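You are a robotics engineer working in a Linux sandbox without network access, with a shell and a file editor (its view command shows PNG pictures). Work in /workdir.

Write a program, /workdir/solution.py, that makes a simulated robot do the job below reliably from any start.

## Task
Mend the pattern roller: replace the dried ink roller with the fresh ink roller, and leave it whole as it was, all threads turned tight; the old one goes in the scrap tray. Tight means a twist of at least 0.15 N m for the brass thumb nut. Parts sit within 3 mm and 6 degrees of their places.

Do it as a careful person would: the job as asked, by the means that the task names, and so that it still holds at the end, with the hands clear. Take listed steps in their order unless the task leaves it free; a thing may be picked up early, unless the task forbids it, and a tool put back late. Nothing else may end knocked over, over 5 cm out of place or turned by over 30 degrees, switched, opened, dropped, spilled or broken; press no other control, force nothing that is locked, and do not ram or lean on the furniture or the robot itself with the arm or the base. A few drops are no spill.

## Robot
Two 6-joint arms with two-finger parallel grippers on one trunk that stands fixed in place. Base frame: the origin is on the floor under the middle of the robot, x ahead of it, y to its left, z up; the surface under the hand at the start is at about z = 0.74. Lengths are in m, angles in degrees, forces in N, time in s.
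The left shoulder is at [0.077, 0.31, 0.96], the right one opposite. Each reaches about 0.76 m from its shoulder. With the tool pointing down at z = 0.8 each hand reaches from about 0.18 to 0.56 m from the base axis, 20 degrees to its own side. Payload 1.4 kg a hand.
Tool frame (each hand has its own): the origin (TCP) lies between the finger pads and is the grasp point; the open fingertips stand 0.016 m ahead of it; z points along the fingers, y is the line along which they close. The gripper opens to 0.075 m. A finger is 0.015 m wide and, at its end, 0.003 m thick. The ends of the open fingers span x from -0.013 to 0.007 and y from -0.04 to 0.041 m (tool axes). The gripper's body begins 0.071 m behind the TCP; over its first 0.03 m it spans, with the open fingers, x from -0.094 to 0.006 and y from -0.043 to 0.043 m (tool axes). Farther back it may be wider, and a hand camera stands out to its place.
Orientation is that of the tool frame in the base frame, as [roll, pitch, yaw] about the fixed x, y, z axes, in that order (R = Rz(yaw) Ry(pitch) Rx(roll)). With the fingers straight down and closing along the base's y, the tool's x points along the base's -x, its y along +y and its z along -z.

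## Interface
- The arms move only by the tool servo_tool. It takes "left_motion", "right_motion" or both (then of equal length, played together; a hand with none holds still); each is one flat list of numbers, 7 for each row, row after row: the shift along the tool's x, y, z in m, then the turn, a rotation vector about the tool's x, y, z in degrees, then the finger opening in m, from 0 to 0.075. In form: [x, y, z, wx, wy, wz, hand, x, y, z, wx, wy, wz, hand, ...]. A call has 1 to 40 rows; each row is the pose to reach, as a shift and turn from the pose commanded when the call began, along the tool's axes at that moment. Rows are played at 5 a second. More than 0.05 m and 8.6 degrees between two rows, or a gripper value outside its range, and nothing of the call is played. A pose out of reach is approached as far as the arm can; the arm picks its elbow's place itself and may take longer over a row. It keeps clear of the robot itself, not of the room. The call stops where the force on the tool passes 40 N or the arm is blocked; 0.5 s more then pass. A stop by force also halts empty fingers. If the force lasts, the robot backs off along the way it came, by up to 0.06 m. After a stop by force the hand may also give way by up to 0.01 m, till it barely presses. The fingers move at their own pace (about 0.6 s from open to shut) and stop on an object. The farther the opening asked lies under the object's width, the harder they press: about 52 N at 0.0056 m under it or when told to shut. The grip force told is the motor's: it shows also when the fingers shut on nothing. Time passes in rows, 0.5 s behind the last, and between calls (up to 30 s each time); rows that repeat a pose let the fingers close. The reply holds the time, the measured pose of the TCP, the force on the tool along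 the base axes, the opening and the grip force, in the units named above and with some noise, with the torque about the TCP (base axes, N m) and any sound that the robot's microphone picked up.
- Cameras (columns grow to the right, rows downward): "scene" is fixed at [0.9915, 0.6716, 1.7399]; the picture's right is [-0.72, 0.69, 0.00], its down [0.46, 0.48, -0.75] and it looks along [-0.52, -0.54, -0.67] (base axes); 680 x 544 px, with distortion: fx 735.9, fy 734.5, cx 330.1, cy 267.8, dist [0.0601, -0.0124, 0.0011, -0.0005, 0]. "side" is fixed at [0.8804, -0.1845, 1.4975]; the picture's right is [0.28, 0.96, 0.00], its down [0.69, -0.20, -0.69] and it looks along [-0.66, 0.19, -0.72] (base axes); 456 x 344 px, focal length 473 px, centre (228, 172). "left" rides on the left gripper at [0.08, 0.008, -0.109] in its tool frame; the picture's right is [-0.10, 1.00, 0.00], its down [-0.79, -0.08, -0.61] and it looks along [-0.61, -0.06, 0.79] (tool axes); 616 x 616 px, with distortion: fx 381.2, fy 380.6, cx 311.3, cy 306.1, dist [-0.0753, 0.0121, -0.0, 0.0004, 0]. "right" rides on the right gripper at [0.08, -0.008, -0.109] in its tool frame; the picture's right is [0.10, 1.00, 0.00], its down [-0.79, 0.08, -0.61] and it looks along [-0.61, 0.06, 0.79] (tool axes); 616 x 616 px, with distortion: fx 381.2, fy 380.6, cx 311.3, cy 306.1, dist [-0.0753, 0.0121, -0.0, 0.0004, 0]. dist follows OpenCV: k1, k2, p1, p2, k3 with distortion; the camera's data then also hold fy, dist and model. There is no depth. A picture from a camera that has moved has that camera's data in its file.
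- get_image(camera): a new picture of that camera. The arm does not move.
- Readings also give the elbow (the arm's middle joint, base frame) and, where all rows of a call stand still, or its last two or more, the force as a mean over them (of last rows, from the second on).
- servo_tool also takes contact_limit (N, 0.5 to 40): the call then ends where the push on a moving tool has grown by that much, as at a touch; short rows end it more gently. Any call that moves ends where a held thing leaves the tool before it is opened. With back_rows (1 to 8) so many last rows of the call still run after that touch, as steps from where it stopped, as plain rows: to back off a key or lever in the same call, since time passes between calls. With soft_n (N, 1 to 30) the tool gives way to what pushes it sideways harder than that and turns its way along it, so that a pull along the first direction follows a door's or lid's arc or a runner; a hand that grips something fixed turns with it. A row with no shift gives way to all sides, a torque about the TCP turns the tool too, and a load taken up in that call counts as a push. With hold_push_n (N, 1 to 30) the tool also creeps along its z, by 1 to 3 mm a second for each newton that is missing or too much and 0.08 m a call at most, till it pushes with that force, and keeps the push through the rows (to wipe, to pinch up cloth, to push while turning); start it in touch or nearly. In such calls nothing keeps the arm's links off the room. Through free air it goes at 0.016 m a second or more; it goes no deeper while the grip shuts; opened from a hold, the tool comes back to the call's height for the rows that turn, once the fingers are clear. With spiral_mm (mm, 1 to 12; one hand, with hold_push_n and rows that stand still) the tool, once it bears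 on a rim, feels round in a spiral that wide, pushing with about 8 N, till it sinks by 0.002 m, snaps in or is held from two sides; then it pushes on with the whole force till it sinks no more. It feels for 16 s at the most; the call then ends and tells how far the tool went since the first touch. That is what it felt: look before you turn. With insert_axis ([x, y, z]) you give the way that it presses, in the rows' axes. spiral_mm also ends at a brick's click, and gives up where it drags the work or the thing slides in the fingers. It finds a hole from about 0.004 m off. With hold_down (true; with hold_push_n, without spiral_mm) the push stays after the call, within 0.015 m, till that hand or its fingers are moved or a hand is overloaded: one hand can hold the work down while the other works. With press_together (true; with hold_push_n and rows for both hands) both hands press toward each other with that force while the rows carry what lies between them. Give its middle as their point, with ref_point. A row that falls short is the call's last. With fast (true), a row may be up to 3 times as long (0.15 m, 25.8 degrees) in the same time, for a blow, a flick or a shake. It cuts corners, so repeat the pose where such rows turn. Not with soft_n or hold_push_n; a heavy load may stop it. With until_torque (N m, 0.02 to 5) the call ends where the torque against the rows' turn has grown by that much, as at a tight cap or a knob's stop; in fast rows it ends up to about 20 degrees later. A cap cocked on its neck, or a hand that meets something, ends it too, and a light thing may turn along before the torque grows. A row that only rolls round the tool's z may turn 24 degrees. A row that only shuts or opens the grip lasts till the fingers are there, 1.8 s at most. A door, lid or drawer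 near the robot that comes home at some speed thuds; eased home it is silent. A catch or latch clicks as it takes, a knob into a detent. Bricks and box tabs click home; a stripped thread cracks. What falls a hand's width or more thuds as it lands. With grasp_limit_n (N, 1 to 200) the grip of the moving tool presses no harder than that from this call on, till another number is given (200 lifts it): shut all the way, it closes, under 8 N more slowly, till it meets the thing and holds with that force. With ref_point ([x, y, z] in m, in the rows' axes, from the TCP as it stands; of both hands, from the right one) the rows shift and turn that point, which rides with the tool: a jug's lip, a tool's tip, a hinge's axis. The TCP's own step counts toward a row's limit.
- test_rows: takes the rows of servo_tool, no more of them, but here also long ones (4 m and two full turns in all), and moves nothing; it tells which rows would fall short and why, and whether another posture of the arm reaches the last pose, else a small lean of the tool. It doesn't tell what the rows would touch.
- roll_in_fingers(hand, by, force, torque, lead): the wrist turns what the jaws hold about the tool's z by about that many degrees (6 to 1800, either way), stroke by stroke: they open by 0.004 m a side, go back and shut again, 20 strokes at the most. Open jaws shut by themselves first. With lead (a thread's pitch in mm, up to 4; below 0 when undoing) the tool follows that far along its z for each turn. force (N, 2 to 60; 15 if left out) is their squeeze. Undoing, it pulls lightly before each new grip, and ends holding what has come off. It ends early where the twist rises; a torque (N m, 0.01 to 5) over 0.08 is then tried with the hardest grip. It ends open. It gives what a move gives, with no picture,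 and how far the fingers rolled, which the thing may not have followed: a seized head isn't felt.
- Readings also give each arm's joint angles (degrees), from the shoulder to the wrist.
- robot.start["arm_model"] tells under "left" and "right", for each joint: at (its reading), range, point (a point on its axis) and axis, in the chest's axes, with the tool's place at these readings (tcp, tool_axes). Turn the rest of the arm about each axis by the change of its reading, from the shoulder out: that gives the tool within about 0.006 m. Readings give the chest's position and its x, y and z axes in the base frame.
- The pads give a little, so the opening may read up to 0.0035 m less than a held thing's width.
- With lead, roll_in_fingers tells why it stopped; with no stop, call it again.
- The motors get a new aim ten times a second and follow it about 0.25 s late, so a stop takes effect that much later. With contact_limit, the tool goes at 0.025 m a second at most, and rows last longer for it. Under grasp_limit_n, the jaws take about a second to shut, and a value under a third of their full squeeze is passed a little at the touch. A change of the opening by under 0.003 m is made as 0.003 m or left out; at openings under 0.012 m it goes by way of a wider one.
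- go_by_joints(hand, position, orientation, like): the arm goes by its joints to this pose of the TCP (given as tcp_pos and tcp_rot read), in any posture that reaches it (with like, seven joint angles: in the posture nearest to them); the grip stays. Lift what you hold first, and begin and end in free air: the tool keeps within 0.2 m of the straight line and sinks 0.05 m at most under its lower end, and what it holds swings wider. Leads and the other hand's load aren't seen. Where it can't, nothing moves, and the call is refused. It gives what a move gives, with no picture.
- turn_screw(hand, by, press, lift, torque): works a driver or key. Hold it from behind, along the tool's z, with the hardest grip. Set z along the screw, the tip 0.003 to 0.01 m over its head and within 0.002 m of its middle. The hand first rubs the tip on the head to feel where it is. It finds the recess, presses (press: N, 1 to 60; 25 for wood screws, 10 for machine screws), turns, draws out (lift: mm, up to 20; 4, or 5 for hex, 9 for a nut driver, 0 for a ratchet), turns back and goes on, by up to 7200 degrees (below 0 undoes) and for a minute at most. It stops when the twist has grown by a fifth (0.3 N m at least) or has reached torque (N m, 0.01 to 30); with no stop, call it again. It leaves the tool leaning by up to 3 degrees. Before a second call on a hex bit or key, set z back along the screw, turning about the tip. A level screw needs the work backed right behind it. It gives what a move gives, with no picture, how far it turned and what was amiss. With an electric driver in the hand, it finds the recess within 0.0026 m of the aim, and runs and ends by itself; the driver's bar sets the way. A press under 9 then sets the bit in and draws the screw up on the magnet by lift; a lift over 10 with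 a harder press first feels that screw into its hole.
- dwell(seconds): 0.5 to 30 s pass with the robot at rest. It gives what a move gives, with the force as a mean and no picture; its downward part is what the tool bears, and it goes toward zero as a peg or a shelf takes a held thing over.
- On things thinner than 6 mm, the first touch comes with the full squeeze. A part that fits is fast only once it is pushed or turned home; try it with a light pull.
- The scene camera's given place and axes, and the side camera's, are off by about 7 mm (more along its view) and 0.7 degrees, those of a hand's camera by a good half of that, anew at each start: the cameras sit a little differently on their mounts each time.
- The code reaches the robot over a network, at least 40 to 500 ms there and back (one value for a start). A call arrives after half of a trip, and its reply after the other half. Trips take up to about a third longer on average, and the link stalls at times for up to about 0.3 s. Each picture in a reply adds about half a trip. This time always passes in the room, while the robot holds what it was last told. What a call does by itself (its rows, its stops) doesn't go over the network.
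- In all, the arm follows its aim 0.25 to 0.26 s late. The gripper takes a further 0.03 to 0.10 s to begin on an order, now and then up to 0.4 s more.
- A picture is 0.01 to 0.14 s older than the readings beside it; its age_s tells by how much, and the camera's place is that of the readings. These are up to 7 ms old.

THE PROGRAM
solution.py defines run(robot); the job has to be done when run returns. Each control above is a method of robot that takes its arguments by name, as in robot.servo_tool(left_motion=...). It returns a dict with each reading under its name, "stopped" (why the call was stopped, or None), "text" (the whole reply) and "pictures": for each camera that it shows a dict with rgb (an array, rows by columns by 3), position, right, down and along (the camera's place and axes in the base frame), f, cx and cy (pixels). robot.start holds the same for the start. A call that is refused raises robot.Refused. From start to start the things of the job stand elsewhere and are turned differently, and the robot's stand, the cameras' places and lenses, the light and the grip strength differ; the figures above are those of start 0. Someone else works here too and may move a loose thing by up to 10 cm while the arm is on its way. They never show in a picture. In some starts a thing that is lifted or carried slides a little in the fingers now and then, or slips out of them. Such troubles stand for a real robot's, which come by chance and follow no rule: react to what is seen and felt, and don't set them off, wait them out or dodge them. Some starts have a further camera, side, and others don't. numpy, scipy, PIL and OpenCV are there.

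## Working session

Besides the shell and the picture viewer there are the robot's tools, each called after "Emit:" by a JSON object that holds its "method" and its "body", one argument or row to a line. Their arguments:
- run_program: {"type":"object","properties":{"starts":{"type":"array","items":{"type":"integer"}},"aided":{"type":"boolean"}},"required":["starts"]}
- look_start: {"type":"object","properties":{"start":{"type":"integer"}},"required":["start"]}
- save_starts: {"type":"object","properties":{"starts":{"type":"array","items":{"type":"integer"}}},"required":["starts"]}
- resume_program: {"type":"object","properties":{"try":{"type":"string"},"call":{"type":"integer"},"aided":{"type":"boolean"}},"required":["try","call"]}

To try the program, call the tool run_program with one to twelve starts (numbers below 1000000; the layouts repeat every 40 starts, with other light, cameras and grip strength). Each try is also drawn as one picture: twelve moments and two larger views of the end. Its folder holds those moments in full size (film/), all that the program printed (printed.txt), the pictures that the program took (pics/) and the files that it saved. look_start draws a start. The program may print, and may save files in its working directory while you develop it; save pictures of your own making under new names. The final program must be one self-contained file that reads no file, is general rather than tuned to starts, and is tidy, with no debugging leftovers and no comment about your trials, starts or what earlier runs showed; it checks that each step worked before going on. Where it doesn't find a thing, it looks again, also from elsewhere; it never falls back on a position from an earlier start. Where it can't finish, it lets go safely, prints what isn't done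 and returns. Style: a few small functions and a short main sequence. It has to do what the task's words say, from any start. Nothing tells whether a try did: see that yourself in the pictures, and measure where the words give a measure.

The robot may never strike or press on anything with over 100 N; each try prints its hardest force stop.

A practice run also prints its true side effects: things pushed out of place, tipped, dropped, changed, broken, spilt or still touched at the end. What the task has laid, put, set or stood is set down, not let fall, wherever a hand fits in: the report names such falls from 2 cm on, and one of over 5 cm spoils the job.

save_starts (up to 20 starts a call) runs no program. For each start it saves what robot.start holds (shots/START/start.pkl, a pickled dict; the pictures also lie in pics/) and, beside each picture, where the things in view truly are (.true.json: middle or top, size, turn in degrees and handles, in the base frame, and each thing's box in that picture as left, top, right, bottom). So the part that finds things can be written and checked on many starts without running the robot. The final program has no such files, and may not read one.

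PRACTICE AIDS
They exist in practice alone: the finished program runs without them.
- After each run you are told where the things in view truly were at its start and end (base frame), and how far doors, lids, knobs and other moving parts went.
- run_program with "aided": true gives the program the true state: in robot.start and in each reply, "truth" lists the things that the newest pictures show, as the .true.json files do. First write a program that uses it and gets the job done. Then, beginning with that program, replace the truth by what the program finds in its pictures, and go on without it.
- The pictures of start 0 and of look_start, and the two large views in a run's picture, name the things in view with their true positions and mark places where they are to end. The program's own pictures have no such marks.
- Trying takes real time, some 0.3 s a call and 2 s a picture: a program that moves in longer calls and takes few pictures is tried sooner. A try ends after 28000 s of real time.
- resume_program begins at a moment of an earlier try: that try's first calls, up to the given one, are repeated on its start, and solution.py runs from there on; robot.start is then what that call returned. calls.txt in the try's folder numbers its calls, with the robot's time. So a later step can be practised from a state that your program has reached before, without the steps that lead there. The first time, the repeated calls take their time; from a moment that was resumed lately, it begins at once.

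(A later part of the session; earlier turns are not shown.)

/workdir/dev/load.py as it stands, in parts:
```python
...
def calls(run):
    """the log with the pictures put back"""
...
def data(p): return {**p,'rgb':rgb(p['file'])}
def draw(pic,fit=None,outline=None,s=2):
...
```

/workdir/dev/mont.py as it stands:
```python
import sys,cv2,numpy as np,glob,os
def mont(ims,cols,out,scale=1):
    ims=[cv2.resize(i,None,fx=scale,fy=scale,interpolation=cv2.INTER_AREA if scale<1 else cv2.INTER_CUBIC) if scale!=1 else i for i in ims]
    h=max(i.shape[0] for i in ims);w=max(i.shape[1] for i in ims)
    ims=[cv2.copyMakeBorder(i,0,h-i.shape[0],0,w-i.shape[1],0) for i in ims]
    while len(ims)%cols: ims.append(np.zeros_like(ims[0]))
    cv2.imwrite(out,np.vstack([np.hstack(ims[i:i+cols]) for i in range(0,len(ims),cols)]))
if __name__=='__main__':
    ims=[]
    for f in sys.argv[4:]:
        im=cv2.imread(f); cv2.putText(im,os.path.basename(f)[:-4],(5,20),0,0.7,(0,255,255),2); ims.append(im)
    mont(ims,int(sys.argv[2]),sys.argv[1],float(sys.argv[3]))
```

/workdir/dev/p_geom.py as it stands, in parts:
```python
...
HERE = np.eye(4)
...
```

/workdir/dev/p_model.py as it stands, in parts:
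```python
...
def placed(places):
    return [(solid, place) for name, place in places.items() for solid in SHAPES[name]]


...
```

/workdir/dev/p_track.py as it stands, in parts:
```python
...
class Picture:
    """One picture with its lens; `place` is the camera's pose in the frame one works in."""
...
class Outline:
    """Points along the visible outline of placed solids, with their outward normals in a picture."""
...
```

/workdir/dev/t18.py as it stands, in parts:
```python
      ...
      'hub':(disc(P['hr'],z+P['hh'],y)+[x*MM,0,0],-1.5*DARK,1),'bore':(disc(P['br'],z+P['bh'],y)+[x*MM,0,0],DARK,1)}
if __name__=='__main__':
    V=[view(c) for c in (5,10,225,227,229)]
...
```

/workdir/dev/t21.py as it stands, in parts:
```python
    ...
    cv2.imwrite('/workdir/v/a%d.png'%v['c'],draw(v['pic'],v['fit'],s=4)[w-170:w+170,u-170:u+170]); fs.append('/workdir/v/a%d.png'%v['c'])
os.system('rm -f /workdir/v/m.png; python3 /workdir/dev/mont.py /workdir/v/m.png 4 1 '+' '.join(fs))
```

```bash
cd /workdir; cat dev/p_job.py
```

```text
# ---------------------------------------------------------------- moving about and looking

LOOKOUTS = np.array([[-6, 0, 0], [-6, -16, 0], [-6, 16, 0], [-18, -10, 0], [-18, 10, 0], [6, -10, 0], [6, 10, 0],
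                     [-8, -32, 0], [-8, 28, 0]]) / 100


def travel(bench, hand, goal):
    """Takes the hand, and what it holds, to a pose; the other hand makes room."""
    for other in bench.hands:
        if other is not hand and norm(gap(other.home, other.place)[:3]) > 0.04:
            cross(bench, other, other.home)
    cross(bench, hand, goal)


def cross(bench, hand, goal):
    """Goes to a pose by the lowest way that clears all things on the bench."""
    relief, points = Relief(bench.places()), gripper(hand.opening, hand.grip)
    if hand.load:
        points = np.vstack([points, apply(hand.hold, SHAPES[hand.load][0].cloud)])
    heights = [apply(end, PINCH)[2] for end in (hand.place, goal)]
    start, end = raised(hand.place, -heights[0]), raised(goal, -heights[1])
    level = 7 * MM - min(relief.over(apply(between(start, end, share), points), 10) for share in np.linspace(0, 1, 40))
    level, speed = level + 15 * MM * (not hand.load), 0.1 if hand.load else 0.2
    if heights[0] < level:
        hand.go(raised(start, level), speed=speed, rest=0)
    if heights[1] < level:
        hand.go(raised(end, level), speed=speed, rest=2)
    hand.go(goal, speed=speed if heights[1] >= level else 0.06, rest=4)


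def meet(bench, hand):
    """Shows a hand the board and returns where its camera sees it."""
    for point in np.vstack([[-0.05, 0, 0], LOOKOUTS]):
        place = choose_view(point, [hand])[1]
        if place is not None:
            travel(bench, hand, place)
            board = find_board(hand.view(), 0) if hand.calibrate() else None
            if board is not None:
                return board
    raise Trouble(f"the {hand.side} hand's camera can't make out the pattern roller")


def begin(bench):
    """Finds the board, and how far each hand truly is from where its motors read."""
    found = (find_board(Picture(bench.robot.start["pictures"][name]), bench.work[2, 3]) for name in bench.cameras)
    board = next((place for place in found if place is not None), None)
    if board is None:
        board = bench.work @ meet(bench, bench.hands[1])
    bench.work = standing([*board[:2, 3], bench.work[2, 3]], bearing(board[:3, 0]))
    for hand in bench.hands:
        board = meet(bench, hand)
        hand.error, hand.checked = gap(inv(board) @ hand.place, hand.read), hand.read
        picture = bench.look(hand)
        for name in ("fresh", "tray"):
            if not bench.track(picture, name):
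                bench.spot(picture, name)


def survey(bench):
    """Looks from afar whether the things that were loose from the start have been moved."""
    picture = bench.overlook("scene")
    for name in {"fresh", "tray"} - set(bench.mounted):
        before = bench.loose.get(name)
        if (bench.track(picture, name) or bench.spot(picture, name)) and before is not None:
            if norm(gap(bench.loose[name], before)[:3]) < 20 * MM:
                bench.loose[name] = before


def seek(bench, name):
    """Looks for a thing from above, first where it was, and with the fixed cameras."""
    last = bench.loose.pop(name, HERE)[:3, 3]
    for point in np.vstack([last * [1, 1, 0], LOOKOUTS]):
        hand, place = choose_view(point, [hand for hand in bench.hands if hand.load] or bench.hands)
        if hand:
            travel(bench, hand, place)
            if bench.spot(bench.look(hand), name):
                return
        if any(bench.spot(bench.overlook(camera), name) for camera in bench.cameras):
            return
    raise Trouble(f"the {TITLES[name]} is nowhere to be seen")


# ---------------------------------------------------------------- taking and putting

TITLES = {"nut": "thumb nut", "plate": "side plate", "old": "dried roller", "fresh": "fresh roller", "tray": "scrap tray"}
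SQUEEZE = {"nut": 25, "plate": 30, "old": 20, "fresh": 20}
ENTRY = {"nut": 58 * MM, "plate": 56 * MM, "old": 56.5 * MM, "fresh": 56.5 * MM}
PLACES = {**SEATS, "nut": raised(SEATS["nut"], 6 * MM)}


def approach(bench, name, plan):
    """Brings the open fingers round a thing in steps, looking at each; False if it isn't there."""
    hand = plan.hand
    hand.grip = width_of(name, 7 * MM)
    for step, height in enumerate((40 * MM, 2 * HALF[name][2] + 8 * MM, 0)):
        before = bench.places()[name]
        take = raised(grasp(name, before, plan.way, Relief(bench.places(name)))[0], height)
        if not step:
            travel(bench, hand, take)
        elif not hand.go(take, speed=0.025, contact_limit=12):
            hand.rise(30 * MM)
            return False
        picture = bench.look(hand)
        if name in bench.loose:
            if not bench.track(picture, name) and height:
                seek(bench, name)
                return False
            after = bench.loose[name]
            if norm(gap(after, before)[:3]) > 12 * MM or abs(tilt_of(after) - tilt_of(before)) > 10:
                return False
    hand.settle(grasp(name, bench.places()[name], plan.way, Relief(bench.places(name)))[0], 1.3 * MM, 4)
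    return True


def pick(bench, name, plan):
    """Takes a thing and lifts it clear; False if that failed."""
    hand = plan.hand
    if not approach(bench, name, plan):
        return False
    hand.set_grip(0, SQUEEZE[name])
    note('gripped',name,*ft(hand))  #D
    if not hand.holds(name):
        release(hand, name)
        return False
    bench.track(bench.look(hand), name)
    place, start = bench.places()[name], hand.aim
    hand.load, hand.hold = name, inv(hand.place) @ place
    note('hold',name,mmdeg(gap(place,pose(apply(hand.place,PINCH))))[:3])  #D
    seat = bench.mounted.pop(name, None)
    bench.loose.pop(name, None)
    while (hand.place @ hand.hold - place)[2, 3] < 4 * MM and (hand.aim - start)[2, 3] < 15 * MM:
        if not hand.rise(4 * MM, speed=0.02, rest=2):
            break
    if seat is not None and bench.frame_lifted(hand):
        hand.steer(raised(start, -1 * MM), speed=0.01)
        hand.load, bench.mounted[name] = None, seat
        release(hand, name)
        return False
    if on_frame(place[:3, 3]):
        hand.rise(ENTRY[name] + 6 * MM - (hand.place @ hand.hold)[2, 3], speed=0.025, rest=0)
    return True


def release(hand, name):
    """Opens the fingers and lifts them clear; what they held is taken to lie where it is."""
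    if hand.load:
        hand.bench.loose[name], hand.load = upended(name, hand.place @ hand.hold), None
    hand.set_grip(width_of(name, 5 * MM))
    hand.rise(35 * MM, speed=0.05)


def carry(bench, plan, goal, height):
    """Brings the load over its goal and looks."""
    hand = plan.hand
    travel(bench, hand, raised(carrying(hand.load, hand.hold, plan.put, goal), height))
    return bench.look(hand)


def set_down(bench, name, plan):
    """Lowers the load onto its goal till it touches."""
    hand = plan.hand
    carry(bench, plan, plan.goal, 25 * MM)
    put = carrying(name, hand.hold, plan.put, plan.goal)
    hand.go(raised(put, 8 * MM), speed=0.03, rest=1, contact_limit=8)
    hand.go(raised(put, -6 * MM), speed=0.012, rest=2, contact_limit=4)
    note('down',show(hand.place@hand.hold))  #D
    return True


def tray_floor(bench):
    return pose(bench.loose["tray"][:3, 3] + UP * 5 * MM)


def lay_in_tray(bench, name, plan):
    for _ in range(4):
        goal = tray_floor(bench)
        if not bench.track(carry(bench, plan, goal, 25 * MM), "tray"):
            seek(bench, "tray")
        elif norm(gap(tray_floor(bench), goal)[:3]) < 15 * MM:
            return set_down(bench, name, plan._replace(goal=tray_floor(bench)))
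    return False


def true_seat(bench, picture, name):
    """A part's seat, moved to where the picture shows its post."""
    if name not in POSTS:
        return PLACES[name]
    post = Fit(picture, [([(POSTS[name], bench.frame)], bench.frame, spread(0.5, 0.5, 0, 0, 0, 0))], 0,
               placed(bench.places("frame")))
    note('post',post.match,post.seen,mmdeg(gap(post.motions[0]@bench.frame,bench.frame))[:2])  #D
    return inv(bench.frame) @ (post.motions[0] if post.match > 0.5 else HERE) @ bench.frame @ PLACES[name]


def slide_on(bench, name, plan):
    """Lines the load up with its pins by the hand's camera and lowers it onto them; False if it won't go."""
    hand, over = plan.hand, ENTRY[name] - PLACES[name][2, 3]
    seat = true_seat(bench, carry(bench, plan, bench.frame @ PLACES[name], over + 14 * MM), name)
    holes = np.array([[0, y * (name == "plate"), -HALF[name][2]] for y in (STUD * MM, WHEEL * MM)])

    def miss():
        return gap(raised(carrying(name, hand.hold, plan.put, bench.frame @ seat), over + 3 * MM), hand.place)

    def offsets():
        return apply(hand.place @ hand.hold, holes) - apply(bench.frame @ seat, holes)

    aim = shifted(hand.aim, miss())
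    for count in range(1, 21):
        hand.swoop(aim)
        bench.look(hand)
        note('  align',mmdeg(miss()),norm(offsets()[:, :2], axis=1)*1000,truth(bench,hand.load))  #D
        aim = shifted(aim, miss() * max(1 / count, 0.4))
        if norm(offsets()[:, :2], axis=1).max() < (0.6 + 0.05 * count) * MM:
            hand.rise(-offsets()[:, 2].max() - 6 * MM, speed=0.012, contact_limit=6)
            bench.look(hand)
            note('lowered',offsets()[0]*1000,offsets()[1]*1000,*ft(hand),truth(bench,name),truth(bench,'frame'))  #D
            if offsets()[:, 2].max() < 2 * MM:
                return True
            hand.rise(over + 3 * MM - offsets()[:, 2].min(), speed=0.02, rest=0)
    return False


def deliver(bench, name, goals, put, done):
    """Takes a thing to one of its goals, by way of the board if need be, till it is seen to be there."""
    for _ in range(10):
        if name not in bench.places():
            seek(bench, name)
        if done():
            return
        if name == "nut" and name in bench.mounted:
            wind(bench, 1)
        survey(bench)
        origin = bench.places()[name]
        direct = choose(bench, name, goals()) if tilt_of(origin) < 6 or put is not slide_on else None
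        plan = direct or choose(bench, name, resting_places(bench, name))
        if plan is None:
            raise Trouble(f"the {TITLES[name]} is out of reach")
        try:
            if not pick(bench, name, plan):
                continue
            back = plan._replace(put=plan.hand.place, goal=origin)
            if not (put if direct else set_down)(bench, name, plan):
                set_down(bench, name, back)
        except Slip:
            note('SLIP',name,truth(bench,name))  #D
            print(f"The {TITLES[name]} slipped out of the fingers.")
        release(plan.hand, name)
        picture = bench.look(plan.hand)
        if not (put is slide_on and bench.seated(picture, name, PLACES[name]) or bench.track(picture, name)):
            seek(bench, name)
    raise Trouble(f"the {TITLES[name]} could not be brought to its place")


def set_aside(bench, name):
    deliver(bench, name, lambda: resting_places(bench, name), set_down,
            lambda: name in bench.loose and not on_frame(bench.loose[name][:3, 3]))


def scrap(bench, name):
    def in_tray():
        if "tray" not in bench.loose:
            seek(bench, "tray")
        return (abs(apply(inv(bench.loose["tray"]), bench.places()[name][:3, 3])) < [30 * MM, 30 * MM, 14 * MM]).all()

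    deliver(bench, name, lambda: [tray_floor(bench)], lay_in_tray, in_tray)


def mount(bench, name):
    deliver(bench, name, lambda: [bench.frame @ PLACES[name]], slide_on, lambda: name in bench.mounted)


# ---------------------------------------------------------------- the thumb nut

HARDEST = 200
TIGHT, AIMED = 0.15, 0.27


def nut_height(bench, hand):
    """Measures how far the nut has risen on its stud; None if it isn't seen there."""
    if any(bench.seated(bench.look(hand), "nut", bench.mounted["nut"], 3 * MM) for _ in range(2)):
        return bench.mounted["nut"][2, 3] - SEATS["nut"][2, 3]
    return None


def round_nut(bench, yaw, lean, height=0.0):
    middle = bench.places()["nut"][:3, 3]
    place = tool(middle, yaw, lean)
    return raised(place, height + middle[2] - 2.8 * MM - apply(place, FINGER)[:, 2].min())


def swing(hand, lean, start, end, step=8, height=0.0, rest=0, **options):
    """Turns the hand about the nut."""
    yaws = [*np.linspace(start, end, 2 + int(abs(end - start) // step))[1:], *[end] * rest]
    return hand.play([hand.command(round_nut(hand.bench, yaw, lean, height)) for yaw in yaws], **options)


def reach_nut(bench, hand, lean, yaw):
    hand.grip = width_of("nut", 9 * MM)
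    travel(bench, hand, round_nut(bench, yaw, lean, 30 * MM))
    bench.look(hand)
    hand.go(round_nut(bench, yaw, lean, 10 * MM), speed=0.04)


def grip_nut(bench, hand, lean, yaw, squeeze):
    hand.go(round_nut(bench, yaw, lean), speed=0.025, rest=2)
    hand.settle(round_nut(bench, yaw, lean), 1.8 * MM, 2)
    hand.set_grip(0, squeeze)


def wind(bench, sign):
    """Turns the nut up (1) or down (-1) in strokes till it goes no further; True if it is then down."""
    hand, lean, yaws = choose_strokes(bench)
    start, end = yaws[::sign]
    reach_nut(bench, hand, lean, start)
    heights, count = [], int(np.ceil(530 / abs(end - start)))
    for _ in range(12 * count):
        heights.append(nut_height(bench, hand))
        if heights[-1] is None:
            bench.loose["nut"] = bench.frame @ bench.mounted.pop("nut")
            hand.rise(30 * MM)
            seek(bench, "nut")
            return False
        if sign < 0 and heights[-1] < 0.4 * MM:
            return True
        if len(heights) > count and sign * (heights[-1] - heights[-1 - count]) < 0.6 * MM:
            break
        grip_nut(bench, hand, lean, start, HARDEST if sign > 0 else 25)
        before = ft(hand)  #D
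        swing(hand, lean, start, end, **({} if sign > 0 else {"until_torque": TIGHT}))
        note('stroke',yaw_of(hand.place),*before,'->',*ft(hand))  #D
        hand.set_grip(width_of("nut", 9 * MM))
        swing(hand, lean, yaw_of(hand.place), start, 20, 1.5 * MM, rest=3, fast=True)
    if sign > 0 and heights[-1] < 4.5 * MM:
        raise Trouble("the thumb nut does not come undone")
    return heights[-1] < 1.2 * MM


def twists(hand, lean, start, end):
    """Turns clockwise in small steps and gives the torque after each."""
    for yaw in np.arange(start, end + 3, -3):
        swing(hand, lean, yaw, yaw - 3, rest=2)
        note('  twist',float(yaw),yaw_of(hand.place),*ft(hand))  #D
        yield hand.torque


def tighten(bench):
    """Turns the seated nut on with the hardest grip; returns the twist it bore, less the joints' friction."""
    hand, lean, (low, high) = choose_strokes(bench)
    hand.go(round_nut(bench, high, lean, 2 * MM), speed=0.025)
    friction, best = max(np.mean(list(twists(hand, lean, high, high - 21))[1:]), 0), 0
    for _ in range(3):
        swing(hand, lean, yaw_of(hand.place), high, 20, 1.5 * MM, rest=3, fast=True)
        bench.look(hand)
        grip_nut(bench, hand, lean, high, HARDEST)
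        readings = [0, 0]
        for torque in twists(hand, lean, high, max(low, high - 120)):
            readings.append(torque - friction)
            best = max(best, np.mean(readings[-3:]))
            if best > AIMED:
                break
        hand.set_grip(width_of("nut", 9 * MM))
        if best > AIMED:
            break
    hand.rise(30 * MM, speed=0.05)
    note('tight',friction,best,nut_height(bench,hand))  #D
    return best


def fasten(bench):
    for _ in range(3):
        mount(bench, "nut")
        if wind(bench, -1):
            twist_borne = tighten(bench)
            print(f"The thumb nut bears a twist of {twist_borne:.2f} N m.")
            if twist_borne < TIGHT:
                raise Trouble("the thumb nut is not tight")
            return
        set_aside(bench, "nut")
    raise Trouble("the thumb nut does not take its thread")


# ---------------------------------------------------------------- the job

def inspect(bench):
    """A last look at the side plate and into the tray."""
    hand, place = choose_view(np.array([0, -30 * MM, 0]), bench.hands)
    travel(bench, hand, place)
    if not bench.seated(bench.look(hand), "plate", SEATS["plate"], 3 * MM):
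        raise Trouble("the side plate does not sit in its place")
    seek(bench, "tray")
    if not bench.track(bench.look(min(bench.hands, key=lambda hand: norm(hand.place[:2, 3]))), "old"):
        seek(bench, "old")
    scrap(bench, "old")


def withdraw(bench):
    """Sets down whatever is still held and takes the hands away."""
    for hand in bench.hands:
        with suppress(Slip):
            if hand.load:
                hand.rise(TABLE - (hand.place @ hand.hold)[2, 3], speed=0.02, contact_limit=5)
        if hand.opening < 35 * MM:
            release(hand, hand.load or "plate")
        cross(bench, hand, hand.home)


def run(robot):
    bench = Bench(robot)
    try:
        begin(bench)
        set_aside(bench, "nut")
        set_aside(bench, "plate")
        scrap(bench, "old")
        mount(bench, "fresh")
        mount(bench, "plate")
        fasten(bench)
        inspect(bench)
        print("The pattern roller is mended and the dried roller lies in the scrap tray.")
    except (Trouble, robot.Refused) as trouble:
        print(f"Not finished: {trouble}.")
    withdraw(bench)
```

```bash
cd /workdir; cat dev/devlib.py dev/rec.py dev/load.py dev/sum.py dev/t22.py; ls runs runs/015_start3
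```

```text
NAMES={'plate':'side plate','nut':'brass thumb nut','old':'dried ink roller','fresh':'fresh ink roller','tray':'scrap tray','frame':'roller frame'}
def mmdeg(g): return np.r_[g[:3]*1000,g[3:]/DEG]
def show(p): return np.r_[p[:3,3]*1000,bearing(p[:3,0]),tilt_of(p)].round(1)
def ft(h): return np.array(h.reply[h.side+'_ft_force']),np.array(h.reply[h.side+'_wrist_torque']),h.opening*1000,h.reply[h.side+'_gripper_force']
def fmt(a): return ' '.join(np.array2string(x,precision=2,suppress_small=True,max_line_width=200) if isinstance(x,np.ndarray) else ('%.2f'%x if isinstance(x,float) else str(x)) for x in a)


# ---- development only: records every call
import pickle as _pk, time as _tm
_run=run
NOTES=[]; KEPT=[]
class _Rec:
    def __init__(s,robot): s._r=robot; s.start=robot.start; s.Refused=robot.Refused; s.log=[('start',{},robot.start)]; s.truth=robot.start.get('truth'); s.clock=0
    def __getattr__(s,name):
        f=getattr(s._r,name)
        def call(**kw):
            try: r=f(**kw)
            except s._r.Refused as e: s.log.append((name,kw,e.args)); raise
            s.truth=r.get('truth') or s.truth; s.clock=r.get('clock',s.clock)
            s.log.append((name,kw,{**r,'pictures':{c:{**p,'rgb':None} for c,p in r['pictures'].items()}}))
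            for k in r:
                if 'sound' in k or 'hear' in k or 'micro' in k: note('SOUND',k,r[k])
            return r
        return call
_R=[None]
def note(*a): NOTES.append('%3d %3ds '%(len(_R[0].log)-1,_R[0].clock)+fmt(a))
def truth(b,name):
    T={t['name']:t for t in _R[0].truth or []}; t=T.get(NAMES[name])
    if not t: return ''
    if not hasattr(_R[0],'W') or not isinstance(_R[0].__dict__.get('W'),np.ndarray):
        c=[x for x in _R[0].log[0][2].get('truth',[]) if x['name']=='pattern roller board'][0]['centre']; _R[0].W=np.array([c[0]+.06,c[1]+.051,.749])
    return 'T(%d,%d,%d %d/%d)'%(*np.round((t['centre']-_R[0].W)*1000),t['yaw'],t['tilt'])
def keep(b,h,pic): KEPT.append(dict(call=len(_R[0].log)-1,side=h.side,cam=pic.place,tcp=h.place,read=h.read,mount=h.mount,opening=h.opening,load=h.load,hold=h.hold,frame=b.frame,mounted=dict(b.mounted),loose=dict(b.loose),work=b.work,hands=[{k:v for k,v in x.__dict__.items() if k in('mount','error','sent','grip','checked','load','hold')} for x in b.hands]))
def run(robot):
    _R[0]=r=_Rec(robot); r.W=None; t0=_tm.time()
    try: _run(r)
    finally:
        note('real time',_tm.time()-t0)
        open('notes.txt','w').write('\n'.join(NOTES)+'\n')
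        r.log[0]=('start',{},{**robot.start,'pictures':{c:{**p,'rgb':None} for c,p in robot.start['pictures'].items()}})
        _pk.dump(r.log,open('log.pkl','wb')); _pk.dump(KEPT,open('kept.pkl','wb'))
import sys,pickle,glob,os,json,time
sys.path.insert(0,'/workdir/dev')
for _p in('geom','track','model','hand','bench','plan'):
    if os.path.exists('/workdir/dev/p_%s.py'%_p): exec(compile(open('/workdir/dev/p_%s.py'%_p).read(),'p_%s.py'%_p,'exec'))
exec(open('/workdir/dev/devlib.py').read())
VERBOSE=[0]
def note(*a):
    if VERBOSE[0]: print(fmt(a))
def truth(*a): return ''
def keep(*a): pass
from mont import mont
np.set_printoptions(precision=2,suppress=True,linewidth=170)
def rgb(f): return cv2.imread(f)[...,::-1].copy()
def calls(run):
    """the log with the pictures put back"""
    d=glob.glob('/workdir/runs/'+run+'*')[0] if '/' not in run else run
    L=pickle.load(open(d+'/log.pkl','rb')); fs=sorted(glob.glob(d+'/pics/*.png'),key=lambda f:int(os.path.basename(f).split('_')[0]))
    n=sum(1 for c in L if c[0]=='get_image'); later=fs[len(fs)-n:]; k=0
    for name,kw,r in L:
        if name=='get_image':
            assert kw['camera'] in later[k]; r['pictures'][kw['camera']]['file']=later[k]; k+=1
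    for c,p in L[0][2]['pictures'].items(): p['file']=d+'/pics/000_%s.png'%c
    return L
def data(p): return {**p,'rgb':rgb(p['file'])}
def draw(pic,fit=None,outline=None,s=2):
    im=cv2.resize(pic.rgb[...,::-1].astype(np.uint8),None,fx=s,fy=s,interpolation=cv2.INTER_CUBIC)
    for f in (fit if isinstance(fit,list) else [fit] if fit else []):
        o=f.outline
        if not hasattr(f,'found') or len(f.found)!=len(o.pixels): continue
        for p,ok in zip(o.pixels,f.found): cv2.circle(im,tuple(((p+.5)*s-.5).round().astype(int).tolist()),1,(0,255,0) if ok else (255,0,255),-1)
    if outline is not None:
        for p in outline.pixels: cv2.circle(im,tuple(((p+.5)*s-.5).round().astype(int).tolist()),1,(255,0,0),-1)
    return im
def shot(s):
    st=pickle.load(open('/workdir/shots/%d/start.pkl'%s,'rb')); T={}
    for c in st['pictures']: T.update({t['name']:t for t in json.load(open('/workdir/shots/%d/pics/000_%s.true.json'%(s,c)))['things']})
    c=T['pattern roller board']['centre']; return st,T,pose([c[0]+.06,c[1]+.051,.749])
class Replay:
    def __init__(s,start): s.start=start; s.next=None
    def get_image(s,camera): return {'pictures':{camera:data(s.next)}}
import sys,glob,re
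# short digest of runs: python3 sum.py 015
for d in sorted(glob.glob('/workdir/runs/'+sys.argv[1]+'*')):
    try: N=open(d+'/notes.txt').read().split('\n')
    except Exception: print(d,'no notes'); continue
    print('==',d.split('/')[-1],N[-2][:30],'|',open(d+'/printed.txt').read().strip().replace('\n',' ')[:250])
    out=[];al=0;st=0;bl=0
    for l in N:
        w=l.split()
        if len(w)<3: continue
        k=w[2]
        if k=='align': al+=1
        if k=='BLIND': out.append('BLIND@'+w[0])
        if k=='stroke': st+=1
        elif k in('plan','tight') and st: out.append('%dstrokes'%st); st=0
        if k=='plan': out.append('\n  %s %s %s%s'%(w[0],w[3],w[4][0],re.sub(r'\s+',' ',l[l.index('['):l.index(']')+1])))
        if k=='lowered': out.append('al%d>z%s'%(al,l[l.index('[')+1:l.index(']')].split()[2])); al=0
        if k in('SLIP','SOUND'): out.append(' '.join(w[2:8])+'@'+w[0])
        if k=='short' and 'as much as was asked' not in l and 'torque grew' not in l: out.append('SHORT@'+w[0]+l[l.index('['):][:90])
        if k=='spot': out.append('spot:'+w[3])
        if k=='tight': out.append(' '.join(w[2:]))
        if k=='lifted?': out.append('lift'+l[l.index('[')+1:l.index(']')].split()[2])
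        if k=='load':
            m=[float(x) for x in l[l.index('[')+1:l.index(']')].split()]
            if max(float(w[4]),float(w[5]))>.55 and (max(map(abs,m[:3]))>1 or abs(m[4])>2): out.append('slid(%.1f %.1f %.1f)@%s'%(m[0],m[2],m[4],w[0]))
    print('  '+' '.join(out))
from ba2 import *
# replay of looks of a run with the present code
import sys
run=sys.argv[1]; cs=set(map(int,sys.argv[2:]))
L=calls(run); K=pickle.load(open(glob.glob('/workdir/runs/'+run+'*')[0]+'/kept.pkl','rb'))
VERBOSE[0]=1
R=Replay(L[0][2]); b=Bench(R)
for k in K:
    if cs and k['call'] not in cs: continue
    b.work,b.frame,b.mounted,b.loose=k['work'],k['frame'],dict(k['mounted']),dict(k['loose'])
    h=b.hands[k['side']=='right']; h.reply=[l[2] for l in L[:k['call']] if l[0]!='get_image'][-1]; h.mount=k['mount']; h.error=gap(k['tcp'],k['read']); h.checked=h.read; h.load=k['load']; h.hold=k['hold']
    R.next=L[k['call']][2]['pictures'][k['side']]
    print('---',k['call']); pic=b.look(h)
    for n in list(b.loose): b.track(pic,n)
    for n in list(b.mounted): b.seated(pic,n,b.mounted[n],3*MM)
runs:
003_start0
004_start0
005_start1
005_start10
005_start24
005_start3
006_start1
006_start10
007_start0
008_start0
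009_start0
010_start0
011_start0
012_start0
012_start3
013_start0
014_start0
015_start1
015_start18
015_start23
015_start3

runs/015_start3:
calls.txt
film
film.png
kept.pkl
log.pkl
notes.txt
pics
printed.txt
solution.py
```

```bash
cd /workdir; grep -v -e '   fit' runs/015_start3/notes.txt | tail -70 | cut -c1-230
```

```text
385 768s   twist 15.00 12.71 [-1.6 -0.3 -0.1] [0.01 0.   0.07] 22.40 52.40
386 770s   twist 12.00 9.63 [-0.7 -1.4  0.1] [0.01 0.03 0.05] 22.40 51.70
387 771s   twist 9.00 6.56 [ 3.3 -3.   0.4] [0.24 0.08 0.06] 22.40 51.70
388 773s   twist 6.00 3.63 [ 1.1 -4.3  0.6] [0.21 0.05 0.05] 22.40 52.30
389 774s   twist 3.00 0.64 [ 1.5 -3.6 -0.9] [ 0.17 -0.05  0.04] 22.40 51.70
390 775s   twist 0.00 -2.46 [ 1.1 -4.1 -0.2] [ 0.21 -0.01  0.04] 22.40 52.00
391 777s   twist -3.00 -5.62 [ 1.8 -5.3  1. ] [ 0.27 -0.01  0.06] 22.40 51.80
392 778s   twist -6.00 -8.36 [-2.6 -0.3 -0.6] [-0.05 -0.06  0.05] 22.10 52.20
393 780s   twist -9.00 -11.36 [-1.5  0.2 -0.9] [-0.02 -0.07  0.04] 22.10 51.80
394 781s   twist -12.00 -14.33 [-2.2 -0.2  0.5] [-0.03 -0.02  0.02] 22.10 51.70
395 783s   twist -15.00 -17.35 [ 2.2 -3.   0.6] [ 0.11 -0.01  0.04] 22.10 51.70
396 784s   twist -18.00 -20.72 [-1.3 -1.8  0.2] [ 0.11 -0.08  0.05] 22.10 51.60
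397 785s   twist -21.00 -23.22 [ 1.4 -2.3  0. ] [0.15 0.01 0.07] 22.10 52.10
398 787s   twist -24.00 -26.70 [ 2.4 -3.5  0.6] [ 0.18 -0.05  0.03] 22.10 52.50
399 788s   twist -27.00 -29.62 [ 0.9 -4.7  0.3] [0.2  0.   0.01] 22.10 52.00
400 790s   twist -30.00 -32.27 [-2.2  0.3 -0.2] [-0.07 -0.08  0.07] 22.10 52.10
401 791s   twist -33.00 -35.64 [ 2.7 -4.   0.1] [ 0.17 -0.03  0.06] 22.10 52.10
402 792s   twist -36.00 -38.26 [-2.3 -1.8  0.4] [-0.06 -0.06  0.04] 22.10 52.40
403 794s   twist -39.00 -41.45 [-1.1 -0.2  0.1] [-0.07 -0.03  0.05] 22.10 51.80
404 795s   twist -42.00 -44.75 [ 1.1 -3.3  0. ] [0.15 0.01 0.01] 22.10 51.90
405 797s   twist -45.00 -47.49 [-1.2 -3.4  0.1] [ 0.09 -0.04  0.07] 22.10 52.40
406 798s   twist -48.00 -50.59 [-1.7 -1.9 -1.4] [-0.02 -0.04  0.03] 22.10 51.90
407 799s   twist -51.00 -53.71 [-0.1 -2.9 -0.4] [ 0.1  -0.02  0.07] 22.10 52.00
408 801s   twist -54.00 -56.65 [ 0.9 -4.7 -0.1] [0.08 0.01 0.04] 22.10 51.90
411 805s look left [-9.67 18.5  -2.99  1.34  0.59  0.98] pinch [  6.27 -37.7   53.7 ] frame [ 2.79  5.05 -0.42]
416 814s   twist 60.00 57.19 [-1.6  0.4  1.7] [ 0.03 -0.08  0.05] 22.10 51.80
417 815s   twist 57.00 54.34 [ 1.7 -2.7  3.6] [0.04 0.05 0.06] 22.10 52.30
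418 817s   twist 54.00 51.13 [ 1.6 -1.4  2.8] [0.19 0.16 0.06] 22.10 51.40
419 818s   twist 51.00 47.94 [-0.6  1.8  2.6] [ 0.04  0.05 -0.02] 22.10 52.30
420 820s   twist 48.00 45.66 [ 0.9 -1.1  3.3] [-0.01  0.11  0.06] 22.10 51.30
421 821s   twist 45.00 42.28 [ 1.7 -2.1  2.1] [0.15 0.07 0.  ] 22.10 52.00
422 822s   twist 42.00 39.22 [ 3.  -3.   2.8] [0.16 0.09 0.05] 22.10 52.10
423 824s   twist 39.00 36.25 [ 2.3 -3.3  3. ] [0.13 0.08 0.05] 22.10 52.10
424 825s   twist 36.00 33.45 [ 1.5 -3.4  3. ] [0.07 0.09 0.02] 22.10 52.60
425 827s   twist 33.00 30.39 [ 1.1 -4.2  3.5] [0.32 0.1  0.06] 22.10 51.60
426 828s   twist 30.00 27.72 [-2.1  0.1  0.2] [-0.01  0.    0.01] 22.10 51.60
427 829s   twist 27.00 24.32 [ 0.3 -1.3  0.3] [0.02 0.06 0.03] 22.10 51.60
428 831s   twist 24.00 21.42 [-2.1  0.8 -0.5] [ 0.02 -0.03  0.01] 22.10 52.10
429 832s   twist 21.00 18.47 [-0.3 -1.3 -0.3] [0.09 0.03 0.07] 22.10 52.10
430 834s   twist 18.00 15.40 [ 1.9 -2.6  1.1] [ 0.07  0.08 -0.01] 22.10 52.50
431 835s   twist 15.00 12.33 [ 1.5 -2.2  1.2] [0.03 0.03 0.06] 22.10 51.90
432 837s   twist 12.00 9.62 [-0.8 -1.3  0.1] [0.11 0.03 0.03] 22.10 52.40
433 838s   twist 9.00 6.51 [ 1.8 -4.3  1.7] [0.32 0.08 0.03] 22.10 51.70
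434 839s   twist 6.00 3.51 [ 1.3 -4.7  1.5] [0.31 0.09 0.05] 22.10 51.80
435 841s   twist 3.00 0.61 [-0.2 -2.4  0.8] [ 0.14 -0.02  0.09] 22.10 51.80
436 842s   twist 0.00 -2.75 [ 1.3 -5.6  3.5] [0.42 0.05 0.05] 22.10 52.20
437 844s   twist -3.00 -5.73 [ 0.2 -3.   0.6] [ 0.22 -0.02  0.09] 22.10 52.20
438 845s   twist -6.00 -8.46 [-2.5  0.5  0.5] [-0.06 -0.04  0.07] 22.10 52.40
439 846s   twist -9.00 -11.69 [ 0.9 -5.   2.4] [ 0.28 -0.03  0.06] 22.10 51.90
440 848s   twist -12.00 -14.49 [-2.7 -1.2 -0.6] [-0.02 -0.01  0.05] 22.10 52.40
441 849s   twist -15.00 -17.50 [ 1.1 -4.8  0.9] [ 0.21 -0.02  0.  ] 22.10 51.80
442 851s   twist -18.00 -20.67 [-1.5 -0.1 -0.8] [-0.02 -0.05  0.05] 22.10 51.80
443 852s   twist -21.00 -23.39 [ 2.2 -4.7  1.3] [ 0.11 -0.01  0.03] 22.10 52.20
444 854s   twist -24.00 -26.51 [ 0.9 -3.7  0.5] [ 0.05 -0.05  0.07] 22.10 52.30
445 855s   twist -27.00 -29.83 [ 1.1 -4.4  1.7] [ 0.18 -0.01  0.06] 22.10 51.70
446 857s   twist -30.00 -32.74 [ 0.6 -4.1  1.6] [ 0.18 -0.02  0.04] 22.10 51.90
447 858s   twist -33.00 -35.89 [ 1.5 -5.   1.6] [ 0.15 -0.03  0.06] 22.10 52.00
448 859s   twist -36.00 -38.62 [ 1.  -3.5  1. ] [ 0.14 -0.01  0.07] 22.10 52.40
449 861s   twist -39.00 -41.69 [-2.5  0.3 -0.1] [-0.09 -0.03  0.02] 22.10 52.40
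450 862s   twist -42.00 -44.82 [ 1.1 -5.8  1. ] [ 0.13 -0.02  0.07] 22.10 52.10
451 864s   twist -45.00 -47.83 [ 0.7 -5.1  1. ] [0.18 0.   0.04] 22.10 52.60
452 865s   twist -48.00 -50.77 [-2.3 -0.3 -0.6] [-0.03 -0.03  0.06] 22.10 52.40
453 866s   twist -51.00 -53.84 [ 0.8 -4.5  1.1] [0.12 0.   0.05] 22.10 52.10
454 868s   twist -54.00 -56.75 [-1.9 -1.4 -1. ] [-0.02 -0.05  0.07] 22.10 52.70
457 872s look left [-13.35  19.67   0.67   2.39   0.95   0.67] pinch [  1.12 -36.11  83.7 ] frame [ 2.72  3.   -0.73]
457 872s    seated nut 0.75 [-1.6  -0.88  6.58 -0.03 -0.13 -0.  ] z 53.67 T(1,-42,50 -100/0) T(1,-46,26 -90/0)
458 872s look left [-13.28  18.94   0.45   2.52   0.91   0.56] pinch [  1.18 -36.82  83.48] frame [ 2.8   2.32 -0.9 ]
458 872s    seated nut 0.73 [-1.51 -0.9   6.27  0.07 -0.08 -0.  ] z 53.36 T(1,-42,50 -100/0) T(1,-46,26 -90/0)
458 872s tight 0.00 0.07 None
460 880s real time 1733.36
```

```bash
cd /workdir; grep -v -e '   fit' -e ' twist' runs/015_start3/notes.txt | awk '$1>=225' | cut -c1-230; cat runs/015_start3/printed.txt
```

```text
225 482s    load plate 0.88 0.88 261 [ 0.11 -0.03 -0.35 -0.02  0.06  0.06] tilt 0.49
225 482s look right [-17.6   21.46  -1.47   2.45  -2.01   1.89] pinch [ 6.5   0.05 74.31] frame [0.95 0.09 0.32]
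227 486s    load plate 0.87 0.87 258 [-0.01  0.    0.02 -0.05 -0.    0.03] tilt 0.38
227 486s look right [-16.64  20.65  -1.63   2.58  -2.03   1.75] pinch [ 1.14 -3.55 61.04] frame [0.39 0.29 0.08]
227 486s   align [-0.64  2.21 -0.14  0.2  -0.18  0.04] [2.33 2.35] T(1,-5,59 -90/0)
229 489s    load plate 0.86 0.86 256 [ 0.02 -0.01 -0.02 -0.03 -0.    0.01] tilt 0.01
229 489s look right [-17.22  20.84  -1.74   2.63  -2.01   1.78] pinch [-0.55 -0.83 60.85] frame [0.33 0.37 0.06]
229 489s   align [ 0.98 -0.37  0.05 -0.04 -0.02 -0.36] [0.83 1.35] T(-1,-2,59 -90/0)
231 493s    load plate 0.86 0.86 257 [ 0.01 -0.   -0.03  0.    0.01 -0.  ] tilt 0.14
231 493s look right [-17.74  21.52  -1.53   2.56  -2.06   1.89] pinch [ 0.73  0.57 61.16] frame [0.37 0.36 0.06]
231 493s   align [-0.25 -1.76 -0.29 -0.06  0.04 -0.37] [1.85 1.77] T(1,0,59 -90/0)
233 497s    load plate 0.87 0.87 261 [-0.01  0.    0.03 -0.02 -0.02  0.01] tilt 0.09
233 497s look right [-17.72  21.66  -1.48   2.56  -2.06   1.99] pinch [-0.44 -0.8  60.91] frame [0.4  0.38 0.09]
233 497s   align [ 0.95 -0.38 -0.01 -0.08  0.01 -0.33] [0.82 1.3 ] T(0,-2,59 -90/0)
235 501s    load plate 0.86 0.86 258 [ 0.01 -0.   -0.02 -0.03  0.01  0.01] tilt 0.03
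235 501s look right [-17.86  21.81  -1.46   2.63  -2.03   1.99] pinch [-0.09 -0.55 61.02] frame [0.44 0.43 0.09]
235 501s   align [ 0.62 -0.58 -0.14 -0.04 -0.05 -0.33] [0.72 1.09] T(0,-1,59 -90/0)
237 504s    load plate 0.87 0.87 259 [-0.01  0.    0.    0.02  0.   -0.01] tilt 0.05
237 504s look right [-17.96  21.97  -1.66   2.55  -1.95   1.98] pinch [ 0.4  -0.3  61.32] frame [0.46 0.43 0.11]
237 504s   align [ 0.15 -0.84 -0.44  0.04 -0.11 -0.3 ] [0.83 0.94] T(0,-1,60 -90/0)
239 508s    load plate 0.87 0.87 261 [ 0.    0.01 -0.    0.03 -0.01 -0.  ] tilt 0.13
239 508s look right [-17.87  22.13  -1.57   2.52  -2.01   2.06] pinch [ 0.43 -0.72 60.41] frame [0.44 0.64 0.06]
239 508s   align [ 0.14 -0.2   0.47 -0.05 -0.03 -0.03] [0.24 0.27] T(0,-2,59 -90/0)
240 513s    short ["stopped in row 16 (right hand): the force on the tool changed by as much as was asked; the commanded pose now lies on the row's line, as far along as "] [2.9 2.2 2.3] [-0.09  0.05  0.04] 31.60 30.20
241 513s    load plate 0.78 0.73 235 [ 0.09  0.   -0.1   0.06  0.17  0.01] tilt 0.13
241 513s look right [-17.84  21.51  -1.65   2.64  -2.17   2.02] pinch [ 0.27 -1.22 40.74] frame [0.47 0.65 0.06]
241 513s lowered [-0.34 -0.42 -0.07] [-0.3  -0.42 -0.06] [2.9 2.2 2.3] [-0.09  0.05  0.04] 31.60 30.20 T(0,-2,39 -90/0) T(1,-48,26 -90/0)
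244 518s look right [-18.01  21.46  -2.34   2.59  -2.12   1.94] pinch [ 0.59 -1.3  72.04] frame [ 0.43 -0.58  0.27]
244 518s    seated plate 0.89 [-0.26  0.47  0.3  -0.12 -0.06 -0.27] z 39.30 T(0,-2,39 -90/0) T(1,-48,26 -90/0)
245 518s    track tray 0.95 [ -76.1 -218.5   12.2   -0.1    1.5] T(-75,-216,12 -90/0)
245 518s plan nut left [-10.   15.    3.6  15.    0. ] put -10.00 15.00 [  0.6 -45.3  53.3   0.3   0. ] (43,)
249 533s look left [-9.32 21.76 -5.97  1.9   0.71  0.99] pinch [ -44.87 -108.87   47.28] frame [0.11 0.19 0.23]
249 533s    track nut 0.93 [ -47.1 -112.     0.7 -170.4    1.3] T(-50,-110,5 -106/0)
251 536s look left [-10.33  21.26  -5.38   1.95   0.74   0.98] pinch [ -44.87 -110.52   28.62] frame [0.66 0.63 0.09]
251 536s    track nut 0.91 [ -50.6 -111.     5.   132.1    0. ] T(-50,-110,5 -106/0)
253 540s look left [-10.39  21.73  -4.76   1.91   1.49   0.78] pinch [ -46.56 -108.68   11.69] frame [0.78 0.92 0.04]
253 540s    track nut 0.93 [ -50.5 -111.     5.    10.7    0. ] T(-50,-110,5 -106/0)
258 549s gripped nut [0.3 1.  1.8] [ 0.    0.03 -0.03] 22.70 25.40
259 549s look left [-9.51 22.66 -5.01  1.9   1.5   0.88] pinch [ -49.37 -111.39    9.29] frame [ 0.87  0.81 -0.02]
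259 549s    track nut 0.99 [ -50.9 -111.3    5.   -13.2    0. ] T(-51,-111,5 -107/0)
259 549s hold nut [-1.52  0.14 -4.28]
264 558s    load nut 1.00 1.00 77 [ 0.15 -0.01 -0.14  0.04 -0.05 -0.01] tilt 0.59
264 558s look left [-11.12  19.87  -3.87   1.6    1.92   0.97] pinch [  2.88 -44.02  76.41] frame [0.75 0.75 0.16]
264 558s post 0.97 28 [ 0.56 -0.23]
266 562s    load nut 0.96 0.97 77 [ 0.11  0.   -0.17  0.04  0.29 -0.01] tilt 0.10
266 562s look left [-10.69  20.05  -3.1    1.39   1.82   0.93] pinch [  4.17 -45.23  68.21] frame [0.73 0.64 0.13]
266 562s   align [-0.94  0.7  -3.17  0.19 -0.    0.09] [1.21 1.21] T(2,-45,64 -108/0)
268 566s    load nut 1.00 1.00 80 [ 0.15  0.03 -0.19  0.03 -0.06  0.  ] tilt 0.23
268 566s look left [-10.74  20.25  -3.51   1.4    1.83   0.93] pinch [  3.21 -44.23  64.5 ] frame [0.72 0.75 0.12]
268 566s   align [ 0.2  -0.26  0.4   0.21  0.05  0.09] [0.27 0.27] T(1,-44,60 -108/0)
269 568s    short ["stopped in row 7 (left hand): the force on the tool changed by as much as was asked; the commanded pose now lies on the row's line, as far along as th"] [-1.2  1.8  1.1] [-0.06 -0.05  0.03] 22.70 25.30
270 568s    load nut 1.00 1.00 79 [ 0.08 -0.   -0.09 -0.03  0.06  0.01] tilt 0.19
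270 568s look left [-11.09  20.31  -3.21   1.42   1.85   0.86] pinch [  2.65 -44.07  57.59] frame [0.67 1.2  0.11]
270 568s lowered [-0.82 -0.07  0.46] [-0.82 -0.07  0.46] [-1.2  1.8  1.1] [-0.06 -0.05  0.03] 22.70 25.30 T(1,-44,53 -108/0) T(1,-48,27 -90/0)
273 573s look left [-10.43  20.42  -3.82   1.62   1.81   1.14] pinch [  3.8  -45.1   88.48] frame [0.63 1.06 0.21]
273 573s    seated nut 0.91 [-0.13 -0.45  0.22  0.11  0.15 -0.  ] z 53.52 T(1,-44,53 -108/0) T(1,-48,26 -90/0)
273 573s strokes left 15 [-120.   60.]
276 581s look left [-9.97 19.14 -2.98  1.34  0.54  0.98] pinch [  5.69 -43.72  89.36] frame [1.96 0.87 0.01]
278 584s look left [-10.75  18.38  -2.86   1.38   0.61   0.82] pinch [  4.9  -42.52  70.26] frame [ 2.4   2.34 -0.05]
278 584s    seated nut 0.62 [-0.32  0.05 -2.83  0.1  -0.16  0.  ] z 50.69 T(1,-44,53 -108/0) T(1,-48,26 -90/0)
283 598s stroke -119.85 [ 1.  -0.1 -0.5] [-0.01  0.02  0.  ] 22.40 23.10 -> [-4.6 -0.2 -0.1] [0.01 0.04 0.06] 22.40 23.00
286 603s look left [-9.25 20.15 -2.85  1.3   0.54  1.08] pinch [  8.04 -39.68  57.15] frame [2.68 3.16 0.09]
286 603s    seated nut 0.60 [-0.2   0.03 -0.49  0.06  0.01 -0.01] z 50.20 T(1,-44,52 74/0) T(1,-48,26 -90/0)
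291 617s stroke -119.35 [ 1.6 -2.1  0.6] [ 0.05 -0.05  0.02] 22.40 24.40 -> [-3.3  0.1  0. ] [-0.06 -0.01  0.05] 22.40 24.00
294 622s look left [-9.32 19.76 -2.88  1.31  0.52  1.03] pinch [  6.58 -40.87  56.52] frame [3.   3.55 0.03]
294 622s    seated nut 0.61 [-0.47  0.14 -0.83  0.22 -0.19 -0.  ] z 49.36 T(1,-44,52 -105/0) T(1,-48,26 -90/0)
299 636s stroke -119.68 [ 1.7 -2.1  1.3] [ 0.05 -0.01 -0.01] 22.40 23.60 -> [-4.1  0.2  0.1] [0.01 0.03 0.04] 22.40 23.90
302 641s look left [-9.26 20.15 -3.05  1.31  0.48  1.11] pinch [  6.63 -39.79  56.45] frame [3.08 4.88 0.12]
302 641s    seated nut 0.56 [-0.11 -0.04 -1.49  0.28 -0.21  0.  ] z 47.87 T(1,-44,51 75/0) T(1,-48,26 -90/0)
307 655s stroke -119.76 [ 1.6 -2.8  0.1] [ 0.08  0.04 -0.01] 22.40 23.60 -> [-5.3 -0.7 -0.9] [-0.08  0.04  0.1 ] 22.40 22.90
310 660s look left [-9.77 20.13 -3.39  1.41  0.49  1.04] pinch [  5.81 -38.49  53.82] frame [2.96 5.17 0.3 ]
310 660s    seated nut 0.63 [ 0.   -0.15 -0.78  0.43 -0.18  0.  ] z 47.09 T(1,-44,51 -105/0) T(1,-48,26 -90/0)
310 660s strokes left 15 [-120.   60.]
319 673s look left [-9.61 19.54 -2.7   1.31  0.48  0.98] pinch [  7.54 -39.2   55.22] frame [2.92 5.12 0.25]
365 739s look left [-9.61 19.29 -3.15  1.32  0.7   0.98] pinch [  6.34 -37.36  52.94] frame [ 2.73  4.95 -0.45]
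411 805s look left [-9.67 18.5  -2.99  1.34  0.59  0.98] pinch [  6.27 -37.7   53.7 ] frame [ 2.79  5.05 -0.42]
457 872s look left [-13.35  19.67   0.67   2.39   0.95   0.67] pinch [  1.12 -36.11  83.7 ] frame [ 2.72  3.   -0.73]
457 872s    seated nut 0.75 [-1.6  -0.88  6.58 -0.03 -0.13 -0.  ] z 53.67 T(1,-42,50 -100/0) T(1,-46,26 -90/0)
458 872s look left [-13.28  18.94   0.45   2.52   0.91   0.56] pinch [  1.18 -36.82  83.48] frame [ 2.8   2.32 -0.9 ]
458 872s    seated nut 0.73 [-1.51 -0.9   6.27  0.07 -0.08 -0.  ] z 53.36 T(1,-42,50 -100/0) T(1,-46,26 -90/0)
458 872s tight 0.00 0.07 None
460 880s real time 1733.36
The thumb nut bears a twist of 0.07 N m.
Not finished: the thumb nut is not tight.
```

```bash
cd /workdir; cat dev/ba2.py | head -40; cat > dev/vw.py <<'EOF'
from load import *
# overlay of the model as believed at the given looks:  vw.py RUN calls...
import sys
def views(run,cs,s=1,names=None):
    L=calls(run); K=pickle.load(open(glob.glob('/workdir/runs/'+run+'*')[0]+'/kept.pkl','rb')); ims=[]
    for k in K:
        if k['call'] not in cs: continue
        pic=Picture(data(L[k['call']][2]['pictures'][k['side']])); pic.place=k['cam']
        P={'board':HERE,'frame':k['frame'],**k['loose'],**{n:k['frame']@p for n,p in k['mounted'].items()}}
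        if k['load']: P[k['load']]=k['tcp']@k['hold']
        o=Outline(pic,placed(P),spacing=5)
        im=draw(pic,outline=o,s=s); cv2.putText(im,str(k['call']),(5,20),0,.7,(0,0,255),2); ims.append(im)
    return ims
if __name__=='__main__':
    s=float(os.environ.get('S',1))
    ims=views(sys.argv[1],set(map(int,sys.argv[2:])),s)
    ims=[im[:int(430*s)] for im in ims]
    while len(ims)%2: ims.append(ims[0]*0)
    cv2.imwrite('/workdir/v/m.png',np.vstack([np.hstack(ims[i:i+2]) for i in range(0,len(ims),2)]))
EOF
cd dev; S=1.3 python3 vw.py 015_start3 276 278 302 457
```

```text
from load import *
def getviews(run,cs=None):
    L=calls(run); K=pickle.load(open(glob.glob('/workdir/runs/'+run+'*')[0]+'/kept.pkl','rb')); V=[]
    for k in K:
        if cs is not None and not cs(k): continue
        pic=Picture(data(L[k['call']][2]['pictures'][k['side']])); pic.place=k['mount']
        for points in fingers(k['opening']): cv2.fillPoly(pic.free,[pic.pixels(points[:9]).round().astype(np.int32)],0)
        pic.free[400:]=0; pic.free=cv2.erode(pic.free,np.ones((7,7),np.uint8)); pic.place=k['cam']
        V.append(dict(pic=pic,k=k,c=k['call'],frame=k['frame']))
    return V
def ring(r,z,x=0,y=0): a=arc(r,x,y); return np.c_[a,np.full(len(a),z)]*MM
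def bundle2(views,P,model,free,rounds=5):
    """model(P,v) -> list of (group,points,paint,weight); group 0 board, k>0 bodies with own play (v['bodies'][k-1]=(pose,spread))"""
    P=dict(P); sp=spread(8,8,8,3,3,3)
    for it in range(rounds):
        H=np.eye(len(free))*1/4.;g=np.zeros(len(free)); st=[]
        for v in views:
            M=sorted(model(P,v),key=lambda m:m[0]); dM=[]
            for k in free:
                Q=dict(P);Q[k]+=0.01; m=sorted(model(Q,v),key=lambda m:m[0]); dM.append([(a[1]-b[1])/0.01 for a,b in zip(m,M)])
            SS=[Solid(*m[1:]) for m in M]; pic=v['pic']; piv=pose(v['k']['tcp'][:3,3]); B=[(piv,sp)]+v['bodies']
            others=placed(v['k']['loose'])
            def solids(): return [(s,HERE if m[0]==0 else B[m[0]][0]) for s,m in zip(SS,M)]
            f=Fit(pic,[([s for s,m in zip(solids(),M) if m[0]==i],*b) for i,b in enumerate(B)],0,others)
            if f.seen<20: continue
            pic.place=inv(f.motions[0])@pic.place; v['fit']=f
            v['bodies']=[(m@b[0],b[1]) for m,b in zip(f.motions[1:],v['bodies'])]; B=[(piv,sp)]+v['bodies']
            S=solids(); o=Outline(pic,S,others,2.5); off,clear=o.edges(); own=np.array([m[0] for m in M])[o.number]
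            Jp=np.hstack([o.slopes(b[0])*((own==i)|(i==0))[:,None] for i,b in enumerate(B)]); spr=np.concatenate([b[1] for b in B])+1e-7
            cut=4 if it<rounds-3 else 2 if it<rounds-1 else 1.2
            w=o.weight*clear*(1-(off/cut).clip(-1,1)**2)**2
            Jm=np.zeros((len(off),len(free)))
            a,b,sh=o.source[:,0].astype(int),o.source[:,1].astype(int),o.source[:,2:]
            for j in range(len(free)):
                d=np.zeros((len(off),3))
                for i in range(len(M)):
                    if dM[j][i].any():
                        s=o.number==i; d[s]=dM[j][i][a[s]]*(1-sh[s])+dM[j][i][b[s]]*sh[s]
                if d.any(): Jm[:,j]=((pic.pixels(o.points+d*.01)-o.pixels)*o.normal).sum(1)/.01
            A=Jp.T@(Jp*w[:,None])+np.diag(spr**-2.);Bm=Jp.T@(Jm*w[:,None])
```

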